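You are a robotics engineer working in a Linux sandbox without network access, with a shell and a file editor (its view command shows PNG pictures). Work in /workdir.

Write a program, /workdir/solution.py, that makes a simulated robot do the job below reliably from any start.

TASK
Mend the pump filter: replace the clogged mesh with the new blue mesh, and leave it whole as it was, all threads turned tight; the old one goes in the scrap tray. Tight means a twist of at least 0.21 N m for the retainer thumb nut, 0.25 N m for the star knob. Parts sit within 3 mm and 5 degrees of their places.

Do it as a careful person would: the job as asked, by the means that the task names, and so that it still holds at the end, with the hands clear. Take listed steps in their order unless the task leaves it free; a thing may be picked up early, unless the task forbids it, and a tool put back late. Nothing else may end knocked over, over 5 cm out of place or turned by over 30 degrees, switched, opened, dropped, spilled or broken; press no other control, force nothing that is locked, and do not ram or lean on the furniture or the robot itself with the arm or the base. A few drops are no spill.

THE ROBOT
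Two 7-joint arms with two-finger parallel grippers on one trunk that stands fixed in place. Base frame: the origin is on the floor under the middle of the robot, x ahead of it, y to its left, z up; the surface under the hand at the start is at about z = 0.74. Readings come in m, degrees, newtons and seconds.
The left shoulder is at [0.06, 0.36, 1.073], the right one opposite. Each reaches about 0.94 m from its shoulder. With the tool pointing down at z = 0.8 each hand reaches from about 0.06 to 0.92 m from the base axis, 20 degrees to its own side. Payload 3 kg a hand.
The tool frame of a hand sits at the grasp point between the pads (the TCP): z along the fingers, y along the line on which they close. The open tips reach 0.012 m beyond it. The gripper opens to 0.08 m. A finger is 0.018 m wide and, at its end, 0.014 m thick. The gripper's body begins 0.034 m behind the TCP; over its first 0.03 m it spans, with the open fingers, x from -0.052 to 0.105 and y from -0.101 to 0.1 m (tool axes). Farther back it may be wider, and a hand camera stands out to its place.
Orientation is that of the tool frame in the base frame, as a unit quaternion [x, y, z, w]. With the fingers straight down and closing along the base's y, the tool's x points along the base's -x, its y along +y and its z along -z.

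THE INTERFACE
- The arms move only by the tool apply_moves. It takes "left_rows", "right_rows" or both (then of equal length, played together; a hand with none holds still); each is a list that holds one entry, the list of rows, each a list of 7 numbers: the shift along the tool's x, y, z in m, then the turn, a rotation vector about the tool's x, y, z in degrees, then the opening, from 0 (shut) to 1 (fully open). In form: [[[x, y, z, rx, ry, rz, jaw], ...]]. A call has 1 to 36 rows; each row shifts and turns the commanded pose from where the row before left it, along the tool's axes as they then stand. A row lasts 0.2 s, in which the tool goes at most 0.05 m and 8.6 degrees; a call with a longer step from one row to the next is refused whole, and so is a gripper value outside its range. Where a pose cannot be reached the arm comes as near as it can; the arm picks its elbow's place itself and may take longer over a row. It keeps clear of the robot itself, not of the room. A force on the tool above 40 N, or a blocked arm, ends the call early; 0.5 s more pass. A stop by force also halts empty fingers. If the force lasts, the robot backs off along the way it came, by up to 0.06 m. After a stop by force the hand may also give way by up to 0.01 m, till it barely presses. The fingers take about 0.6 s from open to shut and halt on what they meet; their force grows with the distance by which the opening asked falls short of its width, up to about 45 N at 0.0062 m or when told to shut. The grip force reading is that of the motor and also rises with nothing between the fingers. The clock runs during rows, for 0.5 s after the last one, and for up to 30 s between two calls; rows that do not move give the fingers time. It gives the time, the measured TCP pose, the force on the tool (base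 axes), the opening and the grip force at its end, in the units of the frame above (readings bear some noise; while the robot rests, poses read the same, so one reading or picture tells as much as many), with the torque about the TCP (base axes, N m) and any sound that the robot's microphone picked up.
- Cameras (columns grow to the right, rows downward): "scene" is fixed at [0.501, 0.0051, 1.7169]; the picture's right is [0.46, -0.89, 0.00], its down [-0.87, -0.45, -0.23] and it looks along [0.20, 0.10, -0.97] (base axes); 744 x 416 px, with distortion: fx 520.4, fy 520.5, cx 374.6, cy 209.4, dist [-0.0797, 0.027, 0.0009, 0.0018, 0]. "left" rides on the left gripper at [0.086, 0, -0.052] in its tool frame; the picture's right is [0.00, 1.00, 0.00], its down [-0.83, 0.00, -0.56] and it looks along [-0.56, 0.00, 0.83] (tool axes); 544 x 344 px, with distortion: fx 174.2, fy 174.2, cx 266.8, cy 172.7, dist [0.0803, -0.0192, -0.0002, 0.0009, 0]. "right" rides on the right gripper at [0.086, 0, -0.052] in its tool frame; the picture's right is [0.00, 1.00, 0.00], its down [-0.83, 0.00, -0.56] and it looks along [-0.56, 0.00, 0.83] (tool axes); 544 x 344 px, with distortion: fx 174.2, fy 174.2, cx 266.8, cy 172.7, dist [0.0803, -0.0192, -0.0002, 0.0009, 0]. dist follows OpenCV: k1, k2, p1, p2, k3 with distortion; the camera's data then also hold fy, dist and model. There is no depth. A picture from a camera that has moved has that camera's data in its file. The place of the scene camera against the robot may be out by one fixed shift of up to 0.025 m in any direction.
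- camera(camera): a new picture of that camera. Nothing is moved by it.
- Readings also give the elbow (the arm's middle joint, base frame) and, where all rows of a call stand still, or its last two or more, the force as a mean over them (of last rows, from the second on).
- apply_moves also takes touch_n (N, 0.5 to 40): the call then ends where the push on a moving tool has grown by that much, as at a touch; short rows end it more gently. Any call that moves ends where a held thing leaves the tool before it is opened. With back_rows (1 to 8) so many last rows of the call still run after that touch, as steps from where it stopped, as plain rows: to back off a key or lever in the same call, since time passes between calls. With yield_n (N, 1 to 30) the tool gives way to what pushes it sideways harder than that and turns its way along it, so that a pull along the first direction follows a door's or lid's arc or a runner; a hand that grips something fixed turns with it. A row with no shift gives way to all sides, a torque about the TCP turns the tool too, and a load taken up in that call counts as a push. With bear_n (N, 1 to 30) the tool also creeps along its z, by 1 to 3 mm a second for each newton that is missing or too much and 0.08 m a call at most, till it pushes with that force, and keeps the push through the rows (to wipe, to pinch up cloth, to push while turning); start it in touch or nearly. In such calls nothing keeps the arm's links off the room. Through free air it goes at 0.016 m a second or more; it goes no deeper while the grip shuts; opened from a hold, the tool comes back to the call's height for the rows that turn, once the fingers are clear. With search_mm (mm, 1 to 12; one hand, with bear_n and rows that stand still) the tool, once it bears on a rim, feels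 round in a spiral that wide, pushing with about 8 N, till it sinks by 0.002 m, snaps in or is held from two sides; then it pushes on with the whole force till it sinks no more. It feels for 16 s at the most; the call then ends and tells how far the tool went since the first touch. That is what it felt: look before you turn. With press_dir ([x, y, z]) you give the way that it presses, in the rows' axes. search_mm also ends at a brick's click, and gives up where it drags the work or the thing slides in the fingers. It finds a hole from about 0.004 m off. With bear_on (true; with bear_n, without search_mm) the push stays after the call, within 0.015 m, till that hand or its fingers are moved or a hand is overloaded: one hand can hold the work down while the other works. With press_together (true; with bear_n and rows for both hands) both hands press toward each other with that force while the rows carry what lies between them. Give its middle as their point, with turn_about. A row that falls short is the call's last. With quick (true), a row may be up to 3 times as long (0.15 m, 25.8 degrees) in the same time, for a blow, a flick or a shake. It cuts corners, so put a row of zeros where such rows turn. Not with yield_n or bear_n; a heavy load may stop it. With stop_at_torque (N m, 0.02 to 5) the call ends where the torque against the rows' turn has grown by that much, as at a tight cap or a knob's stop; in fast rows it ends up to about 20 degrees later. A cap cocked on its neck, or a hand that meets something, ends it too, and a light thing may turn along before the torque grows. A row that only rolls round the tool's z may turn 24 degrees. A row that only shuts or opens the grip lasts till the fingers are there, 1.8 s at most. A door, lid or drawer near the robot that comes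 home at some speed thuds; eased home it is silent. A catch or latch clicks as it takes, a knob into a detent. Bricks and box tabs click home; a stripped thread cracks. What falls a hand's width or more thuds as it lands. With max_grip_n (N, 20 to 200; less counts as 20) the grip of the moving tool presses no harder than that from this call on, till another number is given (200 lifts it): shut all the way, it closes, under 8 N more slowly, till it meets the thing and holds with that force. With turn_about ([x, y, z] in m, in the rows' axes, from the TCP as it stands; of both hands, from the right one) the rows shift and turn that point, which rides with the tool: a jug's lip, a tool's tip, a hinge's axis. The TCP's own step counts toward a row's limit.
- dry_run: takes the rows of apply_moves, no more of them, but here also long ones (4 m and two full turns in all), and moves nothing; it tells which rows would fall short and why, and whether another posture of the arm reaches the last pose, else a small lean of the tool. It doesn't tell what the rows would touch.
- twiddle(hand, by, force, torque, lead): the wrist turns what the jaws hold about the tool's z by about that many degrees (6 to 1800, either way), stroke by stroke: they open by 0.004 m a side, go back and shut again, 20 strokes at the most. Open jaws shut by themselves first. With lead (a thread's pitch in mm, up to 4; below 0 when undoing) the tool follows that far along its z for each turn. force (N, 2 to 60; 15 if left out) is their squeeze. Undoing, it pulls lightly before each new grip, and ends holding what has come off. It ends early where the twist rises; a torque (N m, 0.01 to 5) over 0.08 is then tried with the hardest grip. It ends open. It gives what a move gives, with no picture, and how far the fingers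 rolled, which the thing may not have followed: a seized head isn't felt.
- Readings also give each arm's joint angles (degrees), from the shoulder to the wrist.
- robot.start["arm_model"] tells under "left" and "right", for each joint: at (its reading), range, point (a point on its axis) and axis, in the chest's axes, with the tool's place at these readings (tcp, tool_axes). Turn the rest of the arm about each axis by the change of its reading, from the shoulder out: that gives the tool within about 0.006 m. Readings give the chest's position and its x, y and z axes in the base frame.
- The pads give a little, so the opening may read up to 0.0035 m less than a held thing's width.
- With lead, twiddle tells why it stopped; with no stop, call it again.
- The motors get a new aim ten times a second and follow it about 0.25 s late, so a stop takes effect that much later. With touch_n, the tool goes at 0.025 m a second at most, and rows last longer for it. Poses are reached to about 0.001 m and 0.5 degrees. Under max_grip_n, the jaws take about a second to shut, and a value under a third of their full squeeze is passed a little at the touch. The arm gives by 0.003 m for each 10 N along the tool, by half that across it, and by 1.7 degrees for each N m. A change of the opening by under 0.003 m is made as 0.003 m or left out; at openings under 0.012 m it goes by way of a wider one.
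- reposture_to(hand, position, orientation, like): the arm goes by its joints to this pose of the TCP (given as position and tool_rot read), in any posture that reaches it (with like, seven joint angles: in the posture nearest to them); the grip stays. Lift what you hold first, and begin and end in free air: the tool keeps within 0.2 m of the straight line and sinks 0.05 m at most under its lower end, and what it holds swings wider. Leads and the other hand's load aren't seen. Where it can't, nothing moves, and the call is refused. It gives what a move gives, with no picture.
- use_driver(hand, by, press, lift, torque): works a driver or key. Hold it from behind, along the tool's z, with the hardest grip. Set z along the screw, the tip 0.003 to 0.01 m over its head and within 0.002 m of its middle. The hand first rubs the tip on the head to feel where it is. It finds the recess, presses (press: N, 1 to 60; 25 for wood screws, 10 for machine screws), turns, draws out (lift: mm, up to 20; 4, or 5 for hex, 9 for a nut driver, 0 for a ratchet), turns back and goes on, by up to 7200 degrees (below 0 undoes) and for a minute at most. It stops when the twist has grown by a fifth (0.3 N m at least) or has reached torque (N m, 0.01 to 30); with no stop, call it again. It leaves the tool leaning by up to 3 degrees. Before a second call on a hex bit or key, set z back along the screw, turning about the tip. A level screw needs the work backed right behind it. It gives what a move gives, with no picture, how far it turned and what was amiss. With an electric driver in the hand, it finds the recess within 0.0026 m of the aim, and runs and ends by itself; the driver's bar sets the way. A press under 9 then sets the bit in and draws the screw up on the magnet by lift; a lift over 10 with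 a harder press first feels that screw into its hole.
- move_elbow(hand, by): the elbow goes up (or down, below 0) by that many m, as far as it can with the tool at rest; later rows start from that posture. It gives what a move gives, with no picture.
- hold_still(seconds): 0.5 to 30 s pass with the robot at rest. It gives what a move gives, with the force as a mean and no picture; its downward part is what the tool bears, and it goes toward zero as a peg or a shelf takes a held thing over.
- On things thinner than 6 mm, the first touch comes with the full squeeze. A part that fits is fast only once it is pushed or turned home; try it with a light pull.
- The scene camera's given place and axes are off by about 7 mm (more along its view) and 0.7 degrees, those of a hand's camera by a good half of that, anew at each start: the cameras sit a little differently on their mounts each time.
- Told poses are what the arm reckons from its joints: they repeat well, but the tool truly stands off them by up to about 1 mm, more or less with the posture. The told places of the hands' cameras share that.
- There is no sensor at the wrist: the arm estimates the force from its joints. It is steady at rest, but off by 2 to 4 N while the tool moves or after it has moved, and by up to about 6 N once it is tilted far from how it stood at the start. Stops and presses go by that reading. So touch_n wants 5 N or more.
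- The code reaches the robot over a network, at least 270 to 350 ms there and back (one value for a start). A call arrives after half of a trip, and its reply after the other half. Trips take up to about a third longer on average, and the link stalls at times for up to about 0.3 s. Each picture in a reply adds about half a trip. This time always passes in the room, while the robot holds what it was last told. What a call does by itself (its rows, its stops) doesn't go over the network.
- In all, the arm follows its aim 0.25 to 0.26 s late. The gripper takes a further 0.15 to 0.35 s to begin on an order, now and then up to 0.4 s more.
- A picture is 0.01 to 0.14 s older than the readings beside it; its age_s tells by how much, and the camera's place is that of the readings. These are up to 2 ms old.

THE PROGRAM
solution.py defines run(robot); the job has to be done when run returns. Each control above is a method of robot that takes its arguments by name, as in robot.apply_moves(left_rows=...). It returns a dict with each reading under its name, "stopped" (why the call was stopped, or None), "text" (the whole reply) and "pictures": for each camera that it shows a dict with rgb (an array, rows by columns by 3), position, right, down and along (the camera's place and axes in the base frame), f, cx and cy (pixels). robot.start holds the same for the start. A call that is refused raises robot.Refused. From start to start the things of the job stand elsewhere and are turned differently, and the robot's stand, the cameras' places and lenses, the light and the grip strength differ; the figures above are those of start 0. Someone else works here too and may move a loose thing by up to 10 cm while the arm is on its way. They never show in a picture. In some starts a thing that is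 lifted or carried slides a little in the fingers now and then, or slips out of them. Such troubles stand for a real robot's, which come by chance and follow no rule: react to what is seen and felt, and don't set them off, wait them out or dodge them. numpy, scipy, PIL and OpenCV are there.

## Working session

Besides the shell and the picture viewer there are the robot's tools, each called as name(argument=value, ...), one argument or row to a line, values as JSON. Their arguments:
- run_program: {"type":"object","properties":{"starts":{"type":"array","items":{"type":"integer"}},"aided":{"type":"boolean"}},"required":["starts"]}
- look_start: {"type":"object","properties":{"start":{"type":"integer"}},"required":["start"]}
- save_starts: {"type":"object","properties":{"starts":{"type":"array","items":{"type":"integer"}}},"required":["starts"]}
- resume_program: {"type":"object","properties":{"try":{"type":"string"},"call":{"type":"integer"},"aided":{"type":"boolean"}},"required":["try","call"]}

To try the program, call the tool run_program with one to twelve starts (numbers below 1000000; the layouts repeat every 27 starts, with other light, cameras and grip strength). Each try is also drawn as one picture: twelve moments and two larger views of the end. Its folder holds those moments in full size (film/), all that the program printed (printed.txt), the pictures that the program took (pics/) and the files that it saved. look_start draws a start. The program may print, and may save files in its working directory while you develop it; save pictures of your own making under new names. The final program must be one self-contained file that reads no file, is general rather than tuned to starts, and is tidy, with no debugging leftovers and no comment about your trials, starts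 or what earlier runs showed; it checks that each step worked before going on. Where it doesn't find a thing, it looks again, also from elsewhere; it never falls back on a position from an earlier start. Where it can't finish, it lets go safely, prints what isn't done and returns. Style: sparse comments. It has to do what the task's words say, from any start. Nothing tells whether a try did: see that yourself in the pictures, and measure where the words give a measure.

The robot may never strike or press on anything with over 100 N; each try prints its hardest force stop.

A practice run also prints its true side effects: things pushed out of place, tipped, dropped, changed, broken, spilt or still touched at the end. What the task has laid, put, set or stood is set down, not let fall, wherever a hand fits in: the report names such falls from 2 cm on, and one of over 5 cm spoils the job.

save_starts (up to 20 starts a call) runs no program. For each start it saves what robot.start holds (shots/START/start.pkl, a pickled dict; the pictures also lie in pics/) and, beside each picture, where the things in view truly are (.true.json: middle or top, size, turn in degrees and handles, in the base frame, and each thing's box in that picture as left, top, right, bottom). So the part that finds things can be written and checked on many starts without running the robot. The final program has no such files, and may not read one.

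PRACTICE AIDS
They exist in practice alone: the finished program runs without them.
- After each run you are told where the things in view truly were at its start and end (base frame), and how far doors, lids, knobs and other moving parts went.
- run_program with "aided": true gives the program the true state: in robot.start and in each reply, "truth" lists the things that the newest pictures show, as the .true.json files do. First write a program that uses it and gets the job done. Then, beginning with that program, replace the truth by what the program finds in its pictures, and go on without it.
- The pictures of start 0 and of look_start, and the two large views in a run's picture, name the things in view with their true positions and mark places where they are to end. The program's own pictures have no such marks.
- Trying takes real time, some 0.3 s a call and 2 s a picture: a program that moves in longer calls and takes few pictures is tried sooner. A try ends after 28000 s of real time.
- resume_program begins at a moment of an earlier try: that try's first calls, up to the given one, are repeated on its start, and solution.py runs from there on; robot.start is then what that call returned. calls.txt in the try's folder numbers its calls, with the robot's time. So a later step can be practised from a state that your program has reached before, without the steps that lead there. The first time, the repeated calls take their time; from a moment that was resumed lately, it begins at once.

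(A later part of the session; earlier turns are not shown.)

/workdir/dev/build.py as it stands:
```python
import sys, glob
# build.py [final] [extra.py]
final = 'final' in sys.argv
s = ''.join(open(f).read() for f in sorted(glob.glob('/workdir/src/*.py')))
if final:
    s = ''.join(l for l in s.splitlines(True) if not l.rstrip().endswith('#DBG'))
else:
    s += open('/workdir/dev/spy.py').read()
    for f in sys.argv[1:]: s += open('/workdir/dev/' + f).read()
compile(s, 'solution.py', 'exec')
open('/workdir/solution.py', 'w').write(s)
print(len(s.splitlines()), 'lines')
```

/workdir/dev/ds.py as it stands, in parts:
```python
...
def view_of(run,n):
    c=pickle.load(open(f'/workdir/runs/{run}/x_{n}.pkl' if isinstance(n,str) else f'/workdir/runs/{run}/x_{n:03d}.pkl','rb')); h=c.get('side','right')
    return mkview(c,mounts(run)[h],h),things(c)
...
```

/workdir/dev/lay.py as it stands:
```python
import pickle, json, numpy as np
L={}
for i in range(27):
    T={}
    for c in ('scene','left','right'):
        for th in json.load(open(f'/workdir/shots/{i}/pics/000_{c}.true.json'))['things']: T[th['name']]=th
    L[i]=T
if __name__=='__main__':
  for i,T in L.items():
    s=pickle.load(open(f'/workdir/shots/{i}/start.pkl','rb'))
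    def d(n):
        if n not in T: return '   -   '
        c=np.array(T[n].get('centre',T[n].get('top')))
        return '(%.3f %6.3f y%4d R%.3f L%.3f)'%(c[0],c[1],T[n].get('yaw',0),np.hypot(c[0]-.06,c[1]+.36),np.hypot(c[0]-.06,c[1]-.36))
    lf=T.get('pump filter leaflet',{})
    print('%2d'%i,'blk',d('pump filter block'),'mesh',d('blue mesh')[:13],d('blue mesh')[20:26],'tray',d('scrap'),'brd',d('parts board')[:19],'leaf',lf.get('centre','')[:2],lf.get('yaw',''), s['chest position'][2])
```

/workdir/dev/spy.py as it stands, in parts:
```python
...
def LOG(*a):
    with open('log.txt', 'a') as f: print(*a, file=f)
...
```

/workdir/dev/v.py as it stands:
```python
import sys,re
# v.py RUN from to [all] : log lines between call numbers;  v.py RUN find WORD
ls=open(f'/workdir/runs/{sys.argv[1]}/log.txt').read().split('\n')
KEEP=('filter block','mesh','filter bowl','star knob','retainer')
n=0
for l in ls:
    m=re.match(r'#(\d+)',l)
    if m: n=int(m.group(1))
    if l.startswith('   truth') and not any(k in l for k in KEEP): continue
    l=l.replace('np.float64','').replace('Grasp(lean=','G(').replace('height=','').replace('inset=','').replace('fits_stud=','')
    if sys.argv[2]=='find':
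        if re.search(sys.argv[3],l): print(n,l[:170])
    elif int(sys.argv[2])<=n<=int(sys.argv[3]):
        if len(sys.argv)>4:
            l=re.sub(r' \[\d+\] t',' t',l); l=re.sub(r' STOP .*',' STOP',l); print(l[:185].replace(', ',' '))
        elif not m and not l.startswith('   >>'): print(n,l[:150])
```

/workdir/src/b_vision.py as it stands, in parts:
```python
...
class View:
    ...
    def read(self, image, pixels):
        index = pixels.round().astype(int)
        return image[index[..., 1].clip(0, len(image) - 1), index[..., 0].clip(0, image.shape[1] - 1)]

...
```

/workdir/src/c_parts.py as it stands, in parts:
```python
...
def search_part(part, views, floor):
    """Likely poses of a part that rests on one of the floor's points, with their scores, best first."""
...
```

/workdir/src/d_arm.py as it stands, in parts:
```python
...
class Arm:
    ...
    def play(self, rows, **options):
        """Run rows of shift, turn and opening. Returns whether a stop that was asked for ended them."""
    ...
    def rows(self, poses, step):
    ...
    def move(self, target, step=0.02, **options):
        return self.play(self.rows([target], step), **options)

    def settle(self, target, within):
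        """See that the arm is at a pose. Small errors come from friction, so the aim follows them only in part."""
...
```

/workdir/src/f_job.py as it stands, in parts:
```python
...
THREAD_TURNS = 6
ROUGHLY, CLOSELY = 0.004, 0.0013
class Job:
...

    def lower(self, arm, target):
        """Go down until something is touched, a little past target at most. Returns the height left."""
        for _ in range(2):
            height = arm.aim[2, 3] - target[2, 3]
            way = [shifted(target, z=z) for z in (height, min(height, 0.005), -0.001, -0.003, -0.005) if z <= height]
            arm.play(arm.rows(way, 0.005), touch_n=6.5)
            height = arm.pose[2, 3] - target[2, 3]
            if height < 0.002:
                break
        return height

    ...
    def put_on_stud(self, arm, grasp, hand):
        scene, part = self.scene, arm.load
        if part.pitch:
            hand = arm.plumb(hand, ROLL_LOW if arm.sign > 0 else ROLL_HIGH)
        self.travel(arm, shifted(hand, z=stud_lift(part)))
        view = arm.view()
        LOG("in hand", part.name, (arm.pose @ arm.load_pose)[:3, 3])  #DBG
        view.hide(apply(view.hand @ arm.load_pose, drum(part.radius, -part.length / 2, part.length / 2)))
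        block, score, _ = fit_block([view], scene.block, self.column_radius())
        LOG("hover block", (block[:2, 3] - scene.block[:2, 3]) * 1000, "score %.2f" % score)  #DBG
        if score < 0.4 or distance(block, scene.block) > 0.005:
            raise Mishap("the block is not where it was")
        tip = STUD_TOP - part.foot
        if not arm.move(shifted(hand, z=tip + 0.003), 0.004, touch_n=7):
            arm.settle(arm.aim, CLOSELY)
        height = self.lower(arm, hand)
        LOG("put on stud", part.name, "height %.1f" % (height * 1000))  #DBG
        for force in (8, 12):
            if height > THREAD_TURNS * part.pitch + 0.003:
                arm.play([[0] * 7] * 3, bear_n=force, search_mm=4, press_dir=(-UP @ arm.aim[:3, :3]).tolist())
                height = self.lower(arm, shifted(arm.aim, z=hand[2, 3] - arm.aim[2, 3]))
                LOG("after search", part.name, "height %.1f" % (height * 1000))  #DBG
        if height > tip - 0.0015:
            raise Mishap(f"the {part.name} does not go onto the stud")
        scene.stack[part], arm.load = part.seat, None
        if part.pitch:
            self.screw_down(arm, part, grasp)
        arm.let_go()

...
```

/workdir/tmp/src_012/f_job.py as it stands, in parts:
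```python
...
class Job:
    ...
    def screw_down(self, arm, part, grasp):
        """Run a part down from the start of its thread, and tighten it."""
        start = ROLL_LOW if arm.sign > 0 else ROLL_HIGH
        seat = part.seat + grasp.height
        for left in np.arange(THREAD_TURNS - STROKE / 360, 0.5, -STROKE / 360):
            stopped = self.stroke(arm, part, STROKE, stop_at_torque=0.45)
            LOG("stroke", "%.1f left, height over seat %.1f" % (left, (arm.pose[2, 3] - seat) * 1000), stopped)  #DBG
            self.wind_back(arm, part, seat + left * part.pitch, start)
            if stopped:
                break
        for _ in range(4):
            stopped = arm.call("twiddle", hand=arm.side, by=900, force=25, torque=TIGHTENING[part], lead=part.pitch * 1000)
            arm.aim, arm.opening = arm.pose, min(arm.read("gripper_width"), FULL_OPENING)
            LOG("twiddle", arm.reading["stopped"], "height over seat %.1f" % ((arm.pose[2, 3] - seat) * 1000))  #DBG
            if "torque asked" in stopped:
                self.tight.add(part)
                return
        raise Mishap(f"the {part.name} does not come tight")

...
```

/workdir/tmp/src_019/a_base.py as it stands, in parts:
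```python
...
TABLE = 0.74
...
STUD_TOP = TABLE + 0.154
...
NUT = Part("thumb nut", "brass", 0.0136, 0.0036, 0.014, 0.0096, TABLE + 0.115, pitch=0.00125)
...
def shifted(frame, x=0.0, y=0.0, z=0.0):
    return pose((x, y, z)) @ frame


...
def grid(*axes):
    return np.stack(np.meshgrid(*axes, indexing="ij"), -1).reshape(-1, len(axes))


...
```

View /workdir/tmp/m1.png

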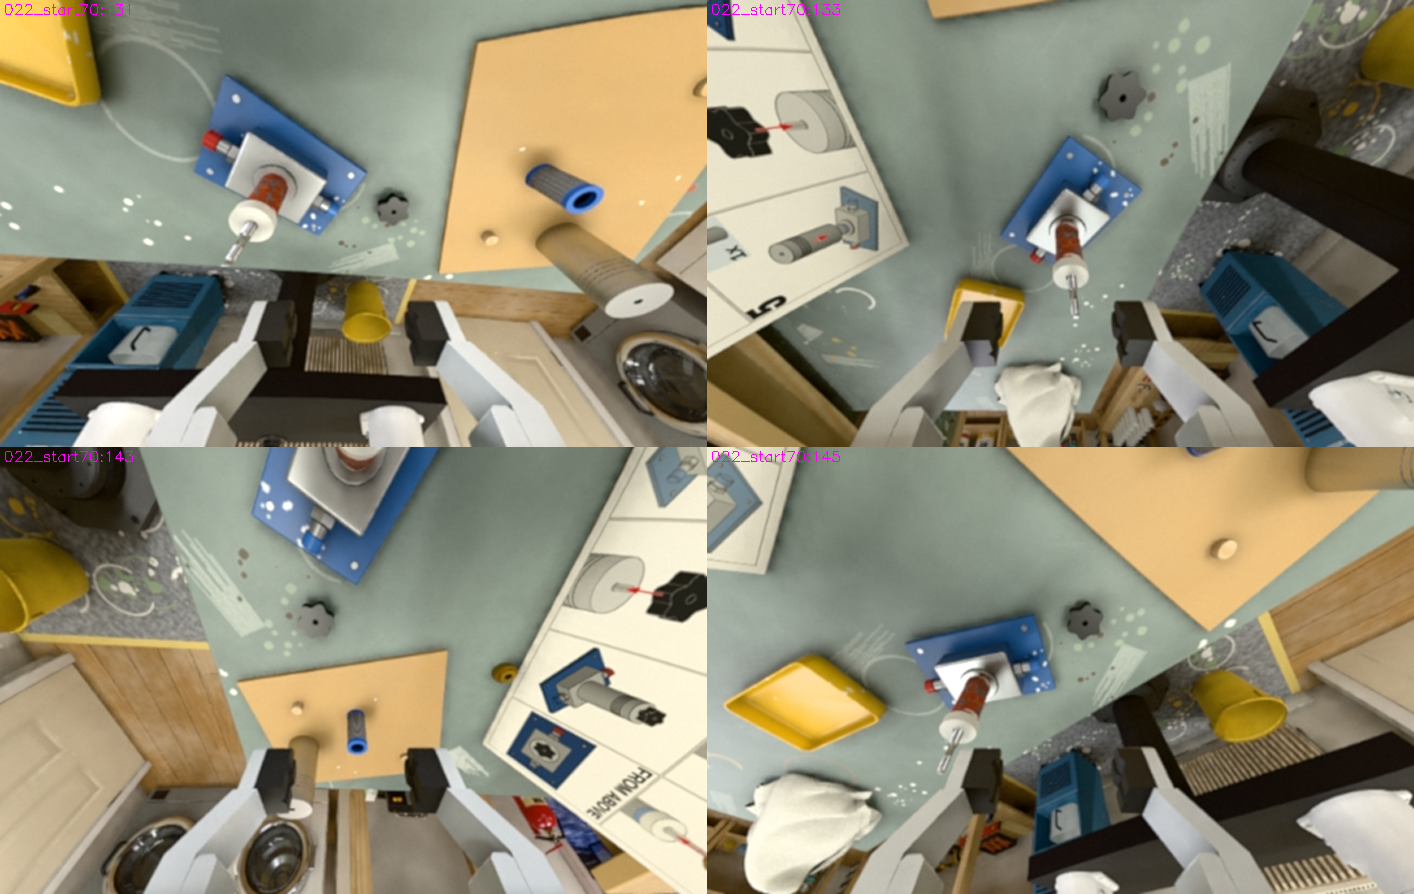

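```bash
cd /workdir/dev && cat > t31.py <<'E'
from ds import *
run='022_start70'
vs=[view_of(run,n)[0] for n in (143,)]
pts=grid(np.arange(.85,1.1,.004),np.arange(-.45,-.1,.004),[TABLE])
for f,s in search_part(NUT,vs,pts)[:3]: print(f[:3,3].round(3),f[:3,2].round(2),round(s,2),np.hypot(f[0,3]-.06,f[1,3]+.36).round(3))
E
python3 t31.py; python3 v.py 022_start70 112 128 a | grep -E "plan|^#12[78]" | cut -c1-160; cat t16.py | head -40
```

```text
[ 1.01 -0.28  0.75] [ 0.  0. -1.] 0.77 0.954
[ 1.01 -0.28  0.75] [0. 0. 1.] 0.75 0.954
[ 1.01 -0.27  0.75] [-0.79  0.61  0.  ] 0.67 0.951
#127 t 329.3 7 rows r touch_n=13 p [0.7981 -0.0741 0.9229] tilt 0.3 F [-1.0 1.7 -1.6] Tz -0.17 w 0.0264 g 41.1 q [-27 75 -192] 
#128 t 331.7 17 rows r  p [0.8204 -0.1458 0.8951] tilt 0.0 F [-1.3 -0.6 0.7] Tz 0.0 w 0.0 g 21.0 q [-23 71 -165] STOP
# planner: dropped parts at random places and attitudes
from vt import *
import vt
from lay import L
class Rb: pass
vt.VERB=False
rng=np.random.default_rng(int(sys.argv[1]))
fails=0;n=0;why=[]
for i in map(int,sys.argv[2:]) if sys.argv[2:] else range(27):
    rb=Rb(); rb.start=pickle.load(open(f'/workdir/shots/{i}/start.pkl','rb')); job=Job(rb); sc=job.scene
    vs=[shot(i),shot(i,'left')]
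    for nm in ('block','board','tray'): sc.fixtures[nm]=find_fixture(vs,nm)
    b=L[i]['pump filter block']; sc.fixtures['block']=flat(*b['centre'][:2],0,b['yaw'])
    sc.leaflet=Solid(flat(*sc.block[:2,3]+(.29,0)),(.15,.2),0,TABLE+.25)
    m=L[i]['blue mesh']; sc.loose[NEW_MESH]=flat(*m['centre']) if m['tilt']<45 else pose(m['centre'],turn(0,0,80)@turn(0,90,0))
    s='%2d'%i; t0=time.time()
    for part,goal in STEPS[:4]:
        f=sc.on_stud(part.seat)
        p=plan_move(sc,part,f,goal,job.arms[:1]) or plan_move(sc,part,f,goal,job.arms)
        arm,g,st,en,place=p
        sc.stack.pop(part)
        for kind in ([2,1] if part is not RETAINER else [1]):
            for _ in range(200):
                u=rng.uniform(.1,1.1); pt=sc.floor(((1-u)*st[:3,3]+u*en[:3,3]+rng.normal(0,.03,3))[None])[0]
                f=pose(pt)@attitudes(part,[rng.uniform(0,360)])[kind]
                pts=apply(f,np.outer((-1,0,1),UP*part.length/2))
                if all(x.gap(pts).min()>part.radius for x in sc.solids(part) if x.top>pt[2]+.001): break
            s+=' | %s@%.2f,r%.2f:'%(part.name.split()[-1][:2],distance(f,sc.block),np.linalg.norm((f[:3,3]-job.arms[0].shoulder)[:2])); n+=1
            for k in range(5):
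                sc.loose[part]=f
                p=plan_move(sc,part,f,'bench',job.arms[:1]) or plan_move(sc,part,f,'bench',job.arms)
                if p is None:
                    src=np.array([f]+[f@pose(rotation=DOWN)]*part.two_ended)
                    ok=[(a.side[0],g_.lean) for a in job.arms for g_ in GRASPS[part] if hand_poses(sc,part,a,g_,src,False)[1].max()>-np.inf]
                    near=min([(distance(f,o),q.name[:4]) for q,o in sc.loose.items() if q is not part and q.length>.03])
                    why.append('%d %s kind %d block %.2f tall %.2f %s picks %s'%(i,part.name,kind,distance(f,sc.block),*near,ok)); s+=' NONE'; fails+=1; break
                a,gg,_,e,_=p; f=e@np.linalg.inv((gg.tips_to or gg).hand); s+=' %s%d'%('L' if a.side=='left' else '',gg.lean)
                if f[2,2]>.7: break
        sc.loose[part]=en@np.linalg.inv(g.hand)
    pass
```

```bash
cd /workdir && grep -h "put on stud \(thumb\|star\)" runs/019_*/log.txt runs/022_*/log.txt runs/015_*/log.txt | awk '{a[$4]=a[$4]" "$NF} END{for(k in a) print k,a[k]}'; python3 - <<'E'
def sub(p, a, b):
    s=open(p).read(); assert s.count(a)==1,(p,a,s.count(a)); open(p,'w').write(s.replace(a,b))
J='src/f_job.py'
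sub(J,'''        tip = STUD_TOP - part.foot
        if not arm.move(shifted(hand, z=tip + 0.003), 0.004, touch_n=7):
            arm.settle(arm.aim, CLOSELY)
        height = self.lower(arm, hand)
''','''        hand = shifted(hand, z=THREAD_TURNS * part.pitch)  # it lands where its thread begins
        tip = STUD_TOP - part.foot - THREAD_TURNS * part.pitch
        if not arm.move(shifted(hand, z=tip + 0.003), 0.004, touch_n=7):
            arm.settle(arm.aim, CLOSELY)
        height = self.lower(arm, hand)
''')
sub(J,'''            if height > THREAD_TURNS * part.pitch + 0.003:
''','''            if height > 0.003:
''')
E
sed -n '/def put_on_stud/,/def recover/p' src/f_job.py
```

```text
star  13.7 5.9 13.7 6.1 7.3 6.1 14.3 14.1 14.1 6.0 14.6 13.7 12.3 5.4 13.5 13.8 13.9 13.7 5.5 6.9 13.7 15.7 4.7 13.4 11.9 5.7 13.3 4.8 13.8 6.8 12.9 12.2 13.4 12.2
thumb  7.2 6.7 12.7 14.5 7.2 7.1 14.0 10.2 37.6 7.2 39.7 12.6 14.1 7.4 38.8 38.9 38.1 7.7 7.2 7.6 6.9 7.0 38.4 15.7 38.7 14.8 13.9 7.7 7.8 14.0 13.9 14.3 7.0 9.9
    def put_on_stud(self, arm, grasp, hand):
        scene, part = self.scene, arm.load
        if part.pitch:
            hand = arm.plumb(hand, ROLL_LOW if arm.sign > 0 else ROLL_HIGH)
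        self.travel(arm, shifted(hand, z=stud_lift(part)))
        view = arm.view()
        LOG("in hand", part.name, (arm.pose @ arm.load_pose)[:3, 3])  #DBG
        view.hide(apply(view.hand @ arm.load_pose, drum(part.radius, -part.length / 2, part.length / 2)))
        block, score, _ = fit_block([view], scene.block, self.column_radius())
        LOG("hover block", (block[:2, 3] - scene.block[:2, 3]) * 1000, "score %.2f" % score)  #DBG
        if score < 0.4 or distance(block, scene.block) > 0.005:
            raise Mishap("the block is not where it was")
        hand = shifted(hand, z=THREAD_TURNS * part.pitch)  # it lands where its thread begins
        tip = STUD_TOP - part.foot - THREAD_TURNS * part.pitch
        if not arm.move(shifted(hand, z=tip + 0.003), 0.004, touch_n=7):
            arm.settle(arm.aim, CLOSELY)
        height = self.lower(arm, hand)
        LOG("put on stud", part.name, "height %.1f" % (height * 1000))  #DBG
        for force in (8, 12):
            if height > 0.003:
                arm.play([[0] * 7] * 3, bear_n=force, search_mm=4, press_dir=(-UP @ arm.aim[:3, :3]).tolist())
                height = self.lower(arm, shifted(arm.aim, z=hand[2, 3] - arm.aim[2, 3]))
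                LOG("after search", part.name, "height %.1f" % (height * 1000))  #DBG
        if height > tip - 0.0015:
            raise Mishap(f"the {part.name} does not go onto the stud")
        scene.stack[part], arm.load = part.seat, None
        if part.pitch:
            self.screw_down(arm, part, grasp)
        arm.let_go()

    def recover(self):
```

```bash
cd /workdir && python3 - <<'E'
def sub(p, a, b):
    s=open(p).read(); assert s.count(a)==1,(p,a,s.count(a)); open(p,'w').write(s.replace(a,b))
J='src/f_job.py'
sub(J,'''    def lower(self, arm, target):
''','''    def lower(self, arm, target, step=0.005):
''')
sub(J,'''            arm.play(arm.rows(way, 0.005), touch_n=6.5)
''','''            arm.play(arm.rows(way, step), touch_n=6.5)
''')
sub(J,'''        height = self.lower(arm, hand)
        LOG("put on stud"''','''        height = self.lower(arm, hand, 0.0025 if part.pitch else 0.005)
        LOG("put on stud"''')
E
grep -h "after search \(thumb\|star\)" runs/019_*/log.txt runs/022_*/log.txt runs/015_*/log.txt | awk '{a[$3]=a[$3]" "$NF} END{for(k in a) print k,a[k]}'
grep -h "put on stud \(bowl\|retainer\|blue\)" runs/019_*/log.txt runs/022_*/log.txt runs/015_*/log.txt | awk '{a[$4]=a[$4]" "$NF} END{for(k in a) print k,a[k]}'
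grep -h "after search \(bowl\|retainer\|blue\)" runs/019_*/log.txt runs/022_*/log.txt runs/015_*/log.txt | awk '{a[$3]=a[$3]" "$NF} END{for(k in a) print k,a[k]}'
for d in runs/019_* runs/022_*; do echo -n "$(basename $d): "; grep -A2 "twiddle" $d/log.txt | grep -oE "twiddle r by=[0-9]+ force=40 torque=[0-9.]+|torque asked|rolled -?[0-9]+" | sed 's/twiddle r by=//; s/ force=40 torque=/@/; s/torque asked/OK/; s/rolled /r/' | tr '\n' ' '; echo; done | cut -c1-200
```

```text
star  5.7 5.8 6.2 6.2 6.0 6.4 5.7 4.7 5.3 6.0 5.9 5.6 5.7 7.6 5.7 4.3 5.4 5.8 6.0 5.5 5.5 4.3
thumb  6.2 7.6 6.7 6.4 7.9 5.7 6.9 8.1 7.4 13.7 6.8 6.7 8.1 7.4 7.4 6.2 7.0 7.1 7.1
retainer  -0.3 -1.2 0.5 0.8 0.2 -0.7 24.4 25.3 -0.7 0.5 -0.5 0.7 23.5 25.2 48.4 49.0 0.5 0.4 25.4 -0.1 25.2 -0.1 -0.8 0.4 -0.2 -0.2 0.4 -0.6 46.7 -0.5 25.6 0.6 -0.7 -0.5
bowl  0.2 19.0 -0.2 -0.6 -0.6 -0.4 0.0 0.3 73.1 21.6 0.1 18.3 -0.5 0.3 -0.5 0.6 20.6 0.0 0.5 -0.7 -0.6 0.3 -0.7 21.0 0.3 0.5 21.6 0.0 -0.1 -1.1 -1.0 0.2 -1.0 -0.2
blue  0.3 -0.6 -0.5 -0.0 -0.0 -0.0 0.1 -1.1 8.6 -0.2 8.0 9.6 -0.6 -0.5 -0.7 -0.7 -0.4 1.1 0.1 8.6 -0.1 -0.5 -0.6 0.4 26.0 -0.1 0.2 9.5 7.2 -0.8 8.6 -0.1 -0.1 -0.5
retainer  0.6 0.7 -0.7 0.2 23.3 -0.7 0.4 0.7 0.5 36.4 0.4
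bowl  -0.8 -0.3 0.3 -1.1 -0.2 0.1 0.4
blue  -0.4 -0.8 0.4 -0.3 -1.0 0.2 -3.8 -0.8
019_start54: 720@0.3 OK 25@0.45 25@0.3 OK 720@0.3 OK 25@0.45 OK 
019_start55: 720@0.3 OK 25@0.45 25@0.3 OK 720@0.3 OK 25@0.45 OK 
019_start56: 720@0.3 OK 25@0.45 25@0.3 OK 720@0.3 OK 25@0.45 OK 
019_start58: 720@0.3 OK 25@0.45 OK 720@0.3 OK 25@0.45 OK 
019_start61: 720@0.3 OK 25@0.45 OK 720@0.3 OK 25@0.45 OK 
019_start62: 720@0.3 OK 25@0.45 OK 720@0.3 OK 25@0.45 OK 
019_start64: 720@0.3 OK 25@0.45 OK 720@0.3 OK 25@0.45 OK 
019_start67: 720@0.3 OK 25@0.45 25@0.3 OK 720@0.3 OK 25@0.45 25@0.3 OK 
019_start70: 720@0.3 OK 25@0.45 25@0.3 OK 720@0.3 OK 25@0.45 OK 
019_start72: 720@0.3 OK 25@0.45 OK 720@0.3 OK 25@0.45 OK 
019_start73: 720@0.3 OK 25@0.45 OK 720@0.3 OK 25@0.45 OK 
019_start75: 720@0.3 720@0.3 OK 25@0.45 25@0.3 OK 720@0.3 OK 25@0.45 OK 
022_start105: 720@0.3 OK 25@0.45 25@0.3 OK 720@0.3 OK 25@0.45 OK 
022_start107: 720@0.3 OK 25@0.45 25@0.3 OK 720@0.3 OK 25@0.45 OK 
022_start56: 720@0.3 OK 25@0.45 OK 720@0.3 OK 25@0.45 OK 
022_start70: 
022_start73: 720@0.3 OK 25@0.45 25@0.3 OK 720@0.3 OK 25@0.45 OK 
022_start84: 720@0.3 OK 25@0.45 25@0.3 OK 720@0.3 OK 25@0.45 OK 
022_start86: 720@0.3 OK 25@0.45 OK 720@0.3 OK 25@0.45 OK 
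022_start87: 720@0.3 OK 25@0.45 OK 720@0.3 OK 25@0.45 OK 
022_start90: 720@0.3 OK 25@0.45 OK 720@0.3 OK 25@0.45 OK 
022_start92: 720@0.3 OK 25@0.45 OK 720@0.3 OK 25@0.45 OK 
022_start93: 720@0.3 OK 25@0.45 25@0.3 OK 720@0.3 OK 25@0.45 OK 
022_start95: 720@0.3 OK 25@0.45 OK 720@0.3 OK 25@0.45 OK 
```

```bash
cd /workdir && cp -r src tmp/src_023 && python3 dev/build.py final && grep -cE "LOG|DBG|Spy|truth|open\(|pickle" solution.py; awk 'length>120' solution.py | wc -l; grep -n "#" solution.py | grep -v "^[0-9]*:# -----" | cut -c1-140; md5sum solution.py
```

```text
1408 lines
0
0
21:PLATE, BODY, BOARD, TRAY = (0.0803, 0.0553), (0.0417, 0.0337), (0.13, 0.14), (0.075, 0.055)  # half sizes
39:    bore: float   # radius of the hole in its top
41:    side: float   # length at the full radius, from the top; the rest is a hub
42:    foot: float   # height of its underside in the built filter
136:PLATE_CONTRAST = np.array([-1.2, -0.2, 0.8])  # weights of log red, green and blue
448:        if part is BOWL:  # lying, it mirrors the ceiling
560:PLAY = 0.014  # how much wider than a part the fingers open
563:GIVE_ALONG, GIVE_ACROSS = 0.0005, 0.0002  # of the arm, for each newton on the tool
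565:# Points on the gripper's body, camera and wrist: x, y, z and radius
573:FINGER_SHAPE = np.array([(0, 0.012), (0.014, 0.012), (0.02, -0.01), (0.03, -0.03)])  # outwards, z
589:        self.haven = None  # a pose in which the load can be set down
669:            elif stopped:  # a touch, on a plumb line
767:        self.stack = {part: part.seat for part in (OLD_MESH, RETAINER, NUT, BOWL, KNOB)}  # heights on the stud
850:    lean: float     # of the hand from the part's axis; above 0 the camera is on the side of the part's top
851:    height: float   # of the grip on that axis, from the part's middle
852:    inset: float = 0.0   # how far the grasp point stays short of the axis
855:    tips_to: "Grasp" = None  # the part is set down on its edge, and tips over as if it had been held so
942:SEATED, TIGHT = 0.3, 0.45  # twists in N m
953:        self.views = []  # the latest pictures
955:        self.last_seen = {}  # where parts were when they went missing
956:        self.unsettled = set()  # parts to set down afresh: they have fallen or are in the way
958:    # ------------------------------------------------------------ moving
976:        if arm.load:  # carry it low
1011:    # ------------------------------------------------------------ looking
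1183:    # ------------------------------------------------------------ handling
1231:            arm.play([[0] * 7] + arm.turn_rows(-STROKE, 0), yield_n=3)  # a stiff hand would walk the block round
1247:            # The fingers may slide before the last twist is reached; the lesser one is then tried again.
1298:        hand = shifted(hand, z=THREAD_TURNS * part.pitch)  # it lands where its thread begins
c0207fbbfbc18e69521ae4db01bd6a28  solution.py
```

run_program(
  starts=[1000,1001,1002,1003,1004,1005,1006,1007,1008,1009,1010,1011],
  aided=false,
)

```text
start 1000: the program ran to its end; ended at 954 s after 355 calls; force stops 0; side effects: none; picture: runs/023_start1000/film.png
truly, at the start (base frame, m): pump filter block middle [0.786, -0.057, 0.817], turned -62.0 degrees; blue mesh middle [0.72, -0.317, 0.777], turned -115.0 degrees; filter bowl middle [0.786, -0.057, 0.83], turned -62.0 degrees; star knob middle [0.786, -0.057, 0.889], turned -62.0 degrees; scrap top [0.754, 0.171, 0.744], turned -86.0 degrees; scrap tray middle [0.754, 0.171, 0.752], turned -86.0 degrees; white work shorts middle [0.694, 0.471, 0.773], its own corners (two of the hem, then the upper outer ends) [[0.648, 0.481, 0.741], [0.657, 0.352, 0.741], [0.762, 0.352, 0.746], [0.787, 0.501, 0.742]], the middle of its top edge [0.714, 0.395, 0.741], 18% lying open; parts board middle [0.699, -0.406, 0.75], turned -90.0 degrees
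truly, at the end (base frame, m): pump filter block middle [0.784, -0.057, 0.817], turned -65.0 degrees; blue mesh middle [0.785, -0.057, 0.816], turned 25.0 degrees; filter bowl middle [0.785, -0.057, 0.83], turned -65.0 degrees; star knob middle [0.784, -0.057, 0.889], turned 122.0 degrees; clogged mesh middle [0.752, 0.168, 0.773], turned -37.0 degrees; scrap top [0.754, 0.171, 0.744], turned -86.0 degrees; white work shorts middle [0.694, 0.471, 0.773], its own corners (two of the hem, then the upper outer ends) [[0.648, 0.481, 0.741], [0.657, 0.352, 0.741], [0.762, 0.352, 0.746], [0.787, 0.501, 0.742]], the middle of its top edge [0.714, 0.395, 0.741], 18% lying open; parts board middle [0.699, -0.406, 0.75], turned -90.0 degrees
truly, parts that move: battery pack B latch turns from 0 (shut) to 60 (open) degrees: 0 at the start, 0 to 0 on the way, 0 at the end
clogged mesh: the clogged mesh slipped out of the fingers
thumb nut: the thumb nut slipped out of the fingers
thumb nut: the thumb nut slipped out of the fingers
The filter is mended.

start 1001: the program ran to its end; ended at 947 s after 346 calls; force stops 0; side effects: none; picture: runs/023_start1001/film.png
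truly, at the start (base frame, m): pump filter block middle [0.816, -0.168, 0.817], turned -110.0 degrees; blue mesh middle [0.841, -0.331, 0.777], turned 70.0 degrees; filter bowl middle [0.816, -0.168, 0.83], turned -110.0 degrees; star knob middle [0.816, -0.168, 0.889], turned -110.0 degrees; scrap top [0.831, 0.159, 0.744], turned -109.0 degrees; scrap tray middle [0.831, 0.159, 0.752], turned -109.0 degrees; white work shorts middle [0.744, 0.421, 0.773], its own corners (two of the hem, then the upper outer ends) [[0.698, 0.431, 0.741], [0.707, 0.302, 0.741], [0.811, 0.303, 0.746], [0.837, 0.451, 0.742]], the middle of its top edge [0.764, 0.345, 0.741], 18% lying open
truly, at the end (base frame, m): pump filter block middle [0.818, -0.166, 0.817], turned -108.0 degrees; blue mesh middle [0.817, -0.165, 0.816], turned 85.0 degrees; filter bowl middle [0.818, -0.165, 0.83], turned -108.0 degrees; star knob middle [0.818, -0.166, 0.889], turned 178.0 degrees; clogged mesh middle [0.806, 0.132, 0.773], turned -98.0 degrees; scrap top [0.831, 0.159, 0.744], turned -109.0 degrees; white work shorts middle [0.744, 0.421, 0.773], its own corners (two of the hem, then the upper outer ends) [[0.698, 0.431, 0.741], [0.707, 0.302, 0.741], [0.811, 0.303, 0.746], [0.837, 0.451, 0.742]], the middle of its top edge [0.764, 0.345, 0.741], 18% lying open
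truly, parts that move: battery pack A latch turns from 0 (shut) to 60 (open) degrees: 0 at the start, 0 to 0 on the way, 0 at the end
clogged mesh: the clogged mesh slipped out of the fingers
star knob: the star knob does not go onto the stud
The filter is mended.

start 1002: the program ran to its end; ended at 842 s after 299 calls; force stops 0; side effects: none; picture: runs/023_start1002/film.png
truly, at the start (base frame, m): pump filter block middle [0.705, -0.208, 0.817], turned -112.0 degrees; blue mesh middle [0.711, -0.357, 0.777], turned -134.0 degrees; filter bowl middle [0.705, -0.208, 0.83], turned -112.0 degrees; star knob middle [0.705, -0.208, 0.889], turned -112.0 degrees; scrap top [0.819, 0.092, 0.744], turned -66.0 degrees; parts board middle [0.789, -0.47, 0.75], turned -90.0 degrees
truly, at the end (base frame, m): pump filter block middle [0.704, -0.207, 0.817], turned -112.0 degrees; blue mesh middle [0.704, -0.208, 0.816], turned -123.0 degrees; filter bowl middle [0.705, -0.208, 0.83], turned -9.0 degrees; star knob middle [0.704, -0.207, 0.889], turned 55.0 degrees; clogged mesh middle [0.824, 0.097, 0.773], turned -94.0 degrees; scrap top [0.819, 0.092, 0.744], turned -66.0 degrees; white work shorts middle [0.744, 0.421, 0.773], its own corners (two of the hem, then the upper outer ends) [[0.698, 0.431, 0.741], [0.707, 0.302, 0.741], [0.811, 0.303, 0.746], [0.837, 0.451, 0.742]], the middle of its top edge [0.764, 0.345, 0.741], 18% lying open
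The filter is mended.

start 1003: the program ran to its end; ended at 864 s after 301 calls; force stops 0; side effects: none; picture: runs/023_start1003/film.png
truly, at the start (base frame, m): pump filter block middle [0.737, -0.12, 0.817], turned -63.0 degrees; blue mesh middle [0.803, -0.338, 0.777], turned -70.0 degrees; filter bowl middle [0.737, -0.12, 0.83], turned -63.0 degrees; star knob middle [0.737, -0.12, 0.889], turned -63.0 degrees; scrap top [0.76, 0.114, 0.744], turned -107.0 degrees; scrap tray middle [0.76, 0.114, 0.752], turned -107.0 degrees; white work shorts middle [0.744, 0.421, 0.773], its own corners (two of the hem, then the upper outer ends) [[0.698, 0.431, 0.741], [0.707, 0.302, 0.741], [0.812, 0.302, 0.746], [0.837, 0.451, 0.742]], the middle of its top edge [0.764, 0.345, 0.741], 18% lying open
truly, at the end (base frame, m): pump filter block middle [0.735, -0.118, 0.817], turned -62.0 degrees; blue mesh middle [0.735, -0.118, 0.816], turned -52.0 degrees; filter bowl middle [0.736, -0.118, 0.83], turned -65.0 degrees; star knob middle [0.735, -0.118, 0.889], turned 74.0 degrees; clogged mesh middle [0.769, 0.121, 0.773], turned -47.0 degrees; scrap top [0.76, 0.114, 0.744], turned -107.0 degrees; white work shorts middle [0.744, 0.421, 0.773], its own corners (two of the hem, then the upper outer ends) [[0.698, 0.431, 0.741], [0.707, 0.302, 0.741], [0.812, 0.302, 0.746], [0.837, 0.451, 0.742]], the middle of its top edge [0.764, 0.345, 0.741], 18% lying open
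The filter is mended.

start 1004: the program ran to its end; ended at 853 s after 321 calls; force stops 0; side effects: none; picture: runs/023_start1004/film.png
truly, at the start (base frame, m): pump filter block middle [0.72, -0.191, 0.817], turned -45.0 degrees; blue mesh middle [0.588, -0.48, 0.777], turned 82.0 degrees; filter bowl middle [0.72, -0.191, 0.83], turned -45.0 degrees; star knob middle [0.72, -0.191, 0.889], turned -45.0 degrees; scrap top [0.776, 0.089, 0.744], turned -127.0 degrees; scrap tray middle [0.776, 0.089, 0.752], turned -127.0 degrees; white work shorts middle [0.694, 0.371, 0.773], its own corners (two of the hem, then the upper outer ends) [[0.648, 0.381, 0.741], [0.657, 0.252, 0.741], [0.762, 0.252, 0.746], [0.787, 0.401, 0.742]], the middle of its top edge [0.714, 0.295, 0.741], 18% lying open
truly, at the end (base frame, m): pump filter block middle [0.717, -0.191, 0.817], turned -44.0 degrees; filter bowl middle [0.717, -0.192, 0.83], turned -44.0 degrees; star knob middle [0.717, -0.191, 0.889], turned 49.0 degrees; clogged mesh middle [0.78, 0.094, 0.773], turned -20.0 degrees; scrap top [0.776, 0.089, 0.744], turned -127.0 degrees; white work shorts middle [0.694, 0.371, 0.773], its own corners (two of the hem, then the upper outer ends) [[0.648, 0.381, 0.741], [0.657, 0.252, 0.741], [0.762, 0.252, 0.746], [0.787, 0.401, 0.742]], the middle of its top edge [0.714, 0.295, 0.741], 18% lying open; parts board middle [0.712, -0.509, 0.75], turned -100.0 degrees
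truly, parts that move: battery pack A latch turns from 0 (shut) to 60 (open) degrees: 0 at the start, 0 to 0 on the way, 0 at the end
star knob: the star knob does not go onto the stud
The filter is mended.

start 1005: the program ran to its end; ended at 822 s after 298 calls; force stops 0; side effects: none; picture: runs/023_start1005/film.png
truly, at the start (base frame, m): pump filter block middle [0.724, -0.191, 0.817], turned -137.0 degrees; blue mesh middle [0.633, -0.446, 0.777], turned -40.0 degrees; filter bowl middle [0.724, -0.191, 0.83], turned -137.0 degrees; star knob middle [0.724, -0.191, 0.889], turned -137.0 degrees; scrap top [0.77, 0.151, 0.744], turned -81.0 degrees; scrap tray middle [0.77, 0.151, 0.752], turned -81.0 degrees; white work shorts middle [0.744, 0.421, 0.773], its own corners (two of the hem, then the upper outer ends) [[0.698, 0.431, 0.741], [0.707, 0.302, 0.741], [0.811, 0.303, 0.746], [0.837, 0.451, 0.742]], the middle of its top edge [0.764, 0.345, 0.741], 18% lying open
truly, at the end (base frame, m): pump filter block middle [0.722, -0.191, 0.817], turned -135.0 degrees; filter bowl middle [0.723, -0.192, 0.83], turned -137.0 degrees; star knob middle [0.722, -0.191, 0.889], turned 154.0 degrees; clogged mesh middle [0.777, 0.153, 0.773], turned -115.0 degrees; scrap top [0.77, 0.151, 0.744], turned -81.0 degrees; white work shorts middle [0.744, 0.421, 0.773], its own corners (two of the hem, then the upper outer ends) [[0.698, 0.431, 0.741], [0.707, 0.302, 0.741], [0.811, 0.303, 0.746], [0.837, 0.451, 0.742]], the middle of its top edge [0.764, 0.345, 0.741], 18% lying open
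The filter is mended.

start 1006: the program ran to its end; ended at 823 s after 301 calls; force stops 0; side effects: none; picture: runs/023_start1006/film.png
truly, at the start (base frame, m): pump filter block middle [0.773, -0.02, 0.817], turned -56.0 degrees; blue mesh middle [0.678, -0.266, 0.777], turned -178.0 degrees; filter bowl middle [0.773, -0.02, 0.83], turned -56.0 degrees; star knob middle [0.773, -0.02, 0.889], turned -56.0 degrees; scrap top [0.695, 0.247, 0.744], turned -70.0 degrees; scrap tray middle [0.695, 0.247, 0.752], turned -70.0 degrees; parts board middle [0.71, -0.357, 0.75], turned -86.0 degrees; white work shorts middle [0.694, 0.521, 0.773], its own corners (two of the hem, then the upper outer ends) [[0.648, 0.531, 0.741], [0.657, 0.402, 0.741], [0.762, 0.402, 0.746], [0.787, 0.551, 0.742]], the middle of its top edge [0.714, 0.445, 0.741], 18% lying open; folded work shorts middle [0.695, 0.313, 0.642], turned -91.0 degrees
truly, at the end (base frame, m): pump filter block middle [0.771, -0.02, 0.817], turned -55.0 degrees; blue mesh middle [0.771, -0.02, 0.816], turned 79.0 degrees; filter bowl middle [0.771, -0.021, 0.83], turned -54.0 degrees; star knob middle [0.771, -0.02, 0.889], turned -42.0 degrees; clogged mesh middle [0.692, 0.244, 0.773], turned -36.0 degrees; scrap top [0.695, 0.247, 0.744], turned -70.0 degrees; white work shorts middle [0.694, 0.521, 0.773], its own corners (two of the hem, then the upper outer ends) [[0.648, 0.531, 0.741], [0.657, 0.402, 0.741], [0.762, 0.402, 0.746], [0.787, 0.551, 0.742]], the middle of its top edge [0.714, 0.445, 0.741], 18% lying open; parts board middle [0.71, -0.357, 0.75], turned -86.0 degrees
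truly, parts that move: battery pack A latch turns from 0 (shut) to 60 (open) degrees: 0 at the start, 0 to 0 on the way, 0 at the end
The filter is mended.

start 1007: the program ran to its end; ended at 878 s after 313 calls; force stops 0; side effects: none; picture: runs/023_start1007/film.png
truly, at the start (base frame, m): pump filter block middle [0.769, 0.01, 0.817], turned -41.0 degrees; blue mesh middle [0.796, -0.23, 0.777], turned 174.0 degrees; filter bowl middle [0.769, 0.01, 0.83], turned -41.0 degrees; star knob middle [0.769, 0.01, 0.889], turned -41.0 degrees; scrap top [0.84, 0.233, 0.744], turned -57.0 degrees; scrap tray middle [0.84, 0.233, 0.752], turned -57.0 degrees; parts board middle [0.818, -0.304, 0.75], turned -77.0 degrees
truly, at the end (base frame, m): pump filter block middle [0.77, 0.012, 0.817], turned -42.0 degrees; blue mesh middle [0.771, 0.012, 0.816], turned 162.0 degrees; filter bowl middle [0.771, 0.011, 0.83], turned -43.0 degrees; star knob middle [0.77, 0.012, 0.889], turned -134.0 degrees; clogged mesh middle [0.844, 0.235, 0.773], turned -24.0 degrees; scrap top [0.84, 0.233, 0.744], turned -57.0 degrees
The filter is mended.

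start 1008: the program ran to its end; ended at 1128 s after 409 calls; force stops 0; side effects: none; picture: runs/023_start1008/film.png
truly, at the start (base frame, m): pump filter block middle [0.768, -0.093, 0.817], turned -109.0 degrees; blue mesh middle [0.69, -0.299, 0.777], turned -179.0 degrees; filter bowl middle [0.768, -0.093, 0.83], turned -109.0 degrees; star knob middle [0.768, -0.093, 0.889], turned -109.0 degrees; scrap top [0.775, 0.147, 0.744], turned -127.0 degrees; parts board middle [0.69, -0.413, 0.75], turned -89.0 degrees; scrap tray middle [0.775, 0.147, 0.752], turned -127.0 degrees
truly, at the end (base frame, m): pump filter block middle [0.765, -0.093, 0.817], turned -108.0 degrees; filter bowl middle [0.764, -0.093, 0.83], turned -110.0 degrees; star knob middle [0.765, -0.093, 0.889], turned 86.0 degrees; clogged mesh middle [0.777, 0.152, 0.773], turned -94.0 degrees; scrap top [0.775, 0.147, 0.744], turned -127.0 degrees; white work shorts middle [0.694, 0.471, 0.773], its own corners (two of the hem, then the upper outer ends) [[0.648, 0.481, 0.741], [0.657, 0.352, 0.741], [0.761, 0.353, 0.746], [0.787, 0.501, 0.742]], the middle of its top edge [0.714, 0.395, 0.741], 18% lying open; parts board middle [0.69, -0.413, 0.75], turned -89.0 degrees
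truly, parts that move: battery pack A latch turns from 0 (shut) to 60 (open) degrees: 0 at the start, 0 to 0 on the way, 0 at the end; battery pack B latch turns from 0 (shut) to 60 (open) degrees: 0 at the start, 0 to 0 on the way, 0 at the end
bowl: the bowl was not found
thumb nut: the thumb nut sticks on the stud
thumb nut: the thumb nut slipped out of the fingers
The filter is mended.

start 1009: the program ran to its end; ended at 841 s after 304 calls; force stops 0; side effects: none; picture: runs/023_start1009/film.png
truly, at the start (base frame, m): pump filter block middle [0.791, -0.027, 0.817], turned -49.0 degrees; blue mesh middle [0.695, -0.259, 0.777], turned 65.0 degrees; filter bowl middle [0.791, -0.027, 0.83], turned -49.0 degrees; star knob middle [0.791, -0.027, 0.889], turned -49.0 degrees; scrap top [0.811, 0.275, 0.744], turned -113.0 degrees; scrap tray middle [0.811, 0.275, 0.752], turned -113.0 degrees
truly, at the end (base frame, m): pump filter block middle [0.791, -0.026, 0.817], turned -55.0 degrees; blue mesh middle [0.792, -0.026, 0.816], turned 67.0 degrees; filter bowl middle [0.792, -0.027, 0.83], turned -56.0 degrees; star knob middle [0.791, -0.026, 0.889], turned -67.0 degrees; clogged mesh middle [0.813, 0.277, 0.773], turned -27.0 degrees; scrap top [0.811, 0.275, 0.744], turned -113.0 degrees
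The filter is mended.

start 1010: the program ran to its end; ended at 854 s after 309 calls; force stops 0; side effects: none; picture: runs/023_start1010/film.png
truly, at the start (base frame, m): pump filter block middle [0.784, -0.129, 0.817], turned -126.0 degrees; blue mesh middle [0.725, -0.363, 0.777], turned 44.0 degrees; filter bowl middle [0.784, -0.129, 0.83], turned -126.0 degrees; star knob middle [0.784, -0.129, 0.889], turned -126.0 degrees; scrap top [0.799, 0.208, 0.744], turned -114.0 degrees; scrap tray middle [0.799, 0.208, 0.752], turned -114.0 degrees
truly, at the end (base frame, m): pump filter block middle [0.78, -0.128, 0.817], turned -124.0 degrees; blue mesh middle [0.781, -0.128, 0.816], turned 63.0 degrees; filter bowl middle [0.78, -0.128, 0.83], turned -125.0 degrees; star knob middle [0.78, -0.128, 0.889], turned 148.0 degrees; clogged mesh middle [0.776, 0.185, 0.773], turned -106.0 degrees; scrap top [0.799, 0.208, 0.744], turned -114.0 degrees
The filter is mended.

start 1011: the program ran to its end; ended at 854 s after 310 calls; force stops 0; side effects: none; picture: runs/023_start1011/film.png
truly, at the start (base frame, m): pump filter block middle [0.791, -0.092, 0.817], turned -91.0 degrees; blue mesh middle [0.807, -0.335, 0.777], turned -11.0 degrees; filter bowl middle [0.791, -0.092, 0.83], turned -91.0 degrees; star knob middle [0.791, -0.092, 0.889], turned -91.0 degrees; scrap top [0.845, 0.13, 0.744], turned -120.0 degrees; scrap tray middle [0.845, 0.13, 0.752], turned -120.0 degrees; white work shorts middle [0.744, 0.421, 0.773], its own corners (two of the hem, then the upper outer ends) [[0.698, 0.431, 0.741], [0.707, 0.302, 0.741], [0.811, 0.303, 0.746], [0.837, 0.451, 0.742]], the middle of its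 top edge [0.764, 0.345, 0.741], 18% lying open; parts board middle [0.755, -0.435, 0.75], turned -95.0 degrees
truly, at the end (base frame, m): pump filter block middle [0.791, -0.092, 0.817], turned -90.0 degrees; blue mesh middle [0.79, -0.092, 0.816], turned 95.0 degrees; filter bowl middle [0.792, -0.092, 0.83], turned -90.0 degrees; star knob middle [0.791, -0.092, 0.889], turned 25.0 degrees; clogged mesh middle [0.82, 0.121, 0.773], turned -78.0 degrees; scrap top [0.845, 0.13, 0.744], turned -120.0 degrees; white work shorts middle [0.744, 0.421, 0.773], its own corners (two of the hem, then the upper outer ends) [[0.698, 0.431, 0.741], [0.707, 0.302, 0.741], [0.811, 0.303, 0.746], [0.837, 0.451, 0.742]], the middle of its top edge [0.764, 0.345, 0.741], 18% lying open
truly, parts that move: battery pack A latch turns from 0 (shut) to 60 (open) degrees: 0 at the start, 0 to 0 on the way, 0 at the end
The filter is mended.
```

```bash
cd /workdir; ls runs/023_start1008 runs/023_start1008/pics | head -16; ls runs/023_start1008/pics | wc -l; cat runs/023_start1008/pics/$(ls runs/023_start1008/pics | grep json | sed -n 5p) | head -c 700; echo; sed -n 58,135p runs/023_start1008/calls.txt | awk '{printf "%s:%s%s ", $1, $2, substr($4,1,1)}'
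```

```text
runs/023_start1008:
calls.txt
film
film.png
pics
printed.txt
solution.py

runs/023_start1008/pics:
000_left.json
000_left.png
000_right.json
000_right.png
000_scene.json
000_scene.png
004_right.json
176
{"position": [0.7529, -0.0142, 0.9967], "right": [0.9838, 0.1793, 0.0021], "down": [0.1467, -0.8116, 0.5655], "along": [0.1031, -0.5561, -0.8248], "f": 174.2, "cx": 266.8, "cy": 172.7, "fy": 174.2, "dist": [0.0803, -0.0192, -0.0002, 0.0009, 0], "model": "radial", "age_s": 0.021}
58:160.0a 59:161.7a 60:162.0c 61:166.7a 62:167.0c 63:169.3a 64:169.7c 65:187.7a 66:188.1c 67:191.7a 68:192.1c 69:197.5a 70:197.9c 71:201.4a 72:201.7c 73:206.5a 74:206.9c 75:210.6a 76:210.9c 77:216.1a 78:216.4c 79:219.1a 80:219.5c 81:231.8a 82:232.2c 83:236.4a 84:236.8c 85:243.0a 86:243.4c 87:246.1a 88:246.6c 89:257.9a 90:258.4c 91:260.7a 92:261.1c 93:271.6a 94:272.0c 95:277.3a 96:280.8a 97:281.1c 98:283.5a 99:283.9c 100:295.6a 101:298.4a 102:298.8c 103:302.2a 104:302.6c 105:313.9a 106:314.3c 107:317.2a 108:317.6c 109:320.4a 110:320.8c 111:330.2a 112:330.6c 113:333.3a 114:333.9c 115:336.1a 116:339.4a 117:341.4a 118:347.7a 119:352.4a 120:355.2a 121:356.8a 122:358.5a 123:358.8c 124:363.4a 125:363.7c 126:366.1a 127:366.4c 128:369.6a 129:372.5a 130:374.0a 131:375.8a 132:379.2a 133:380.3a 134:382.7a 135:383.7a 
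```

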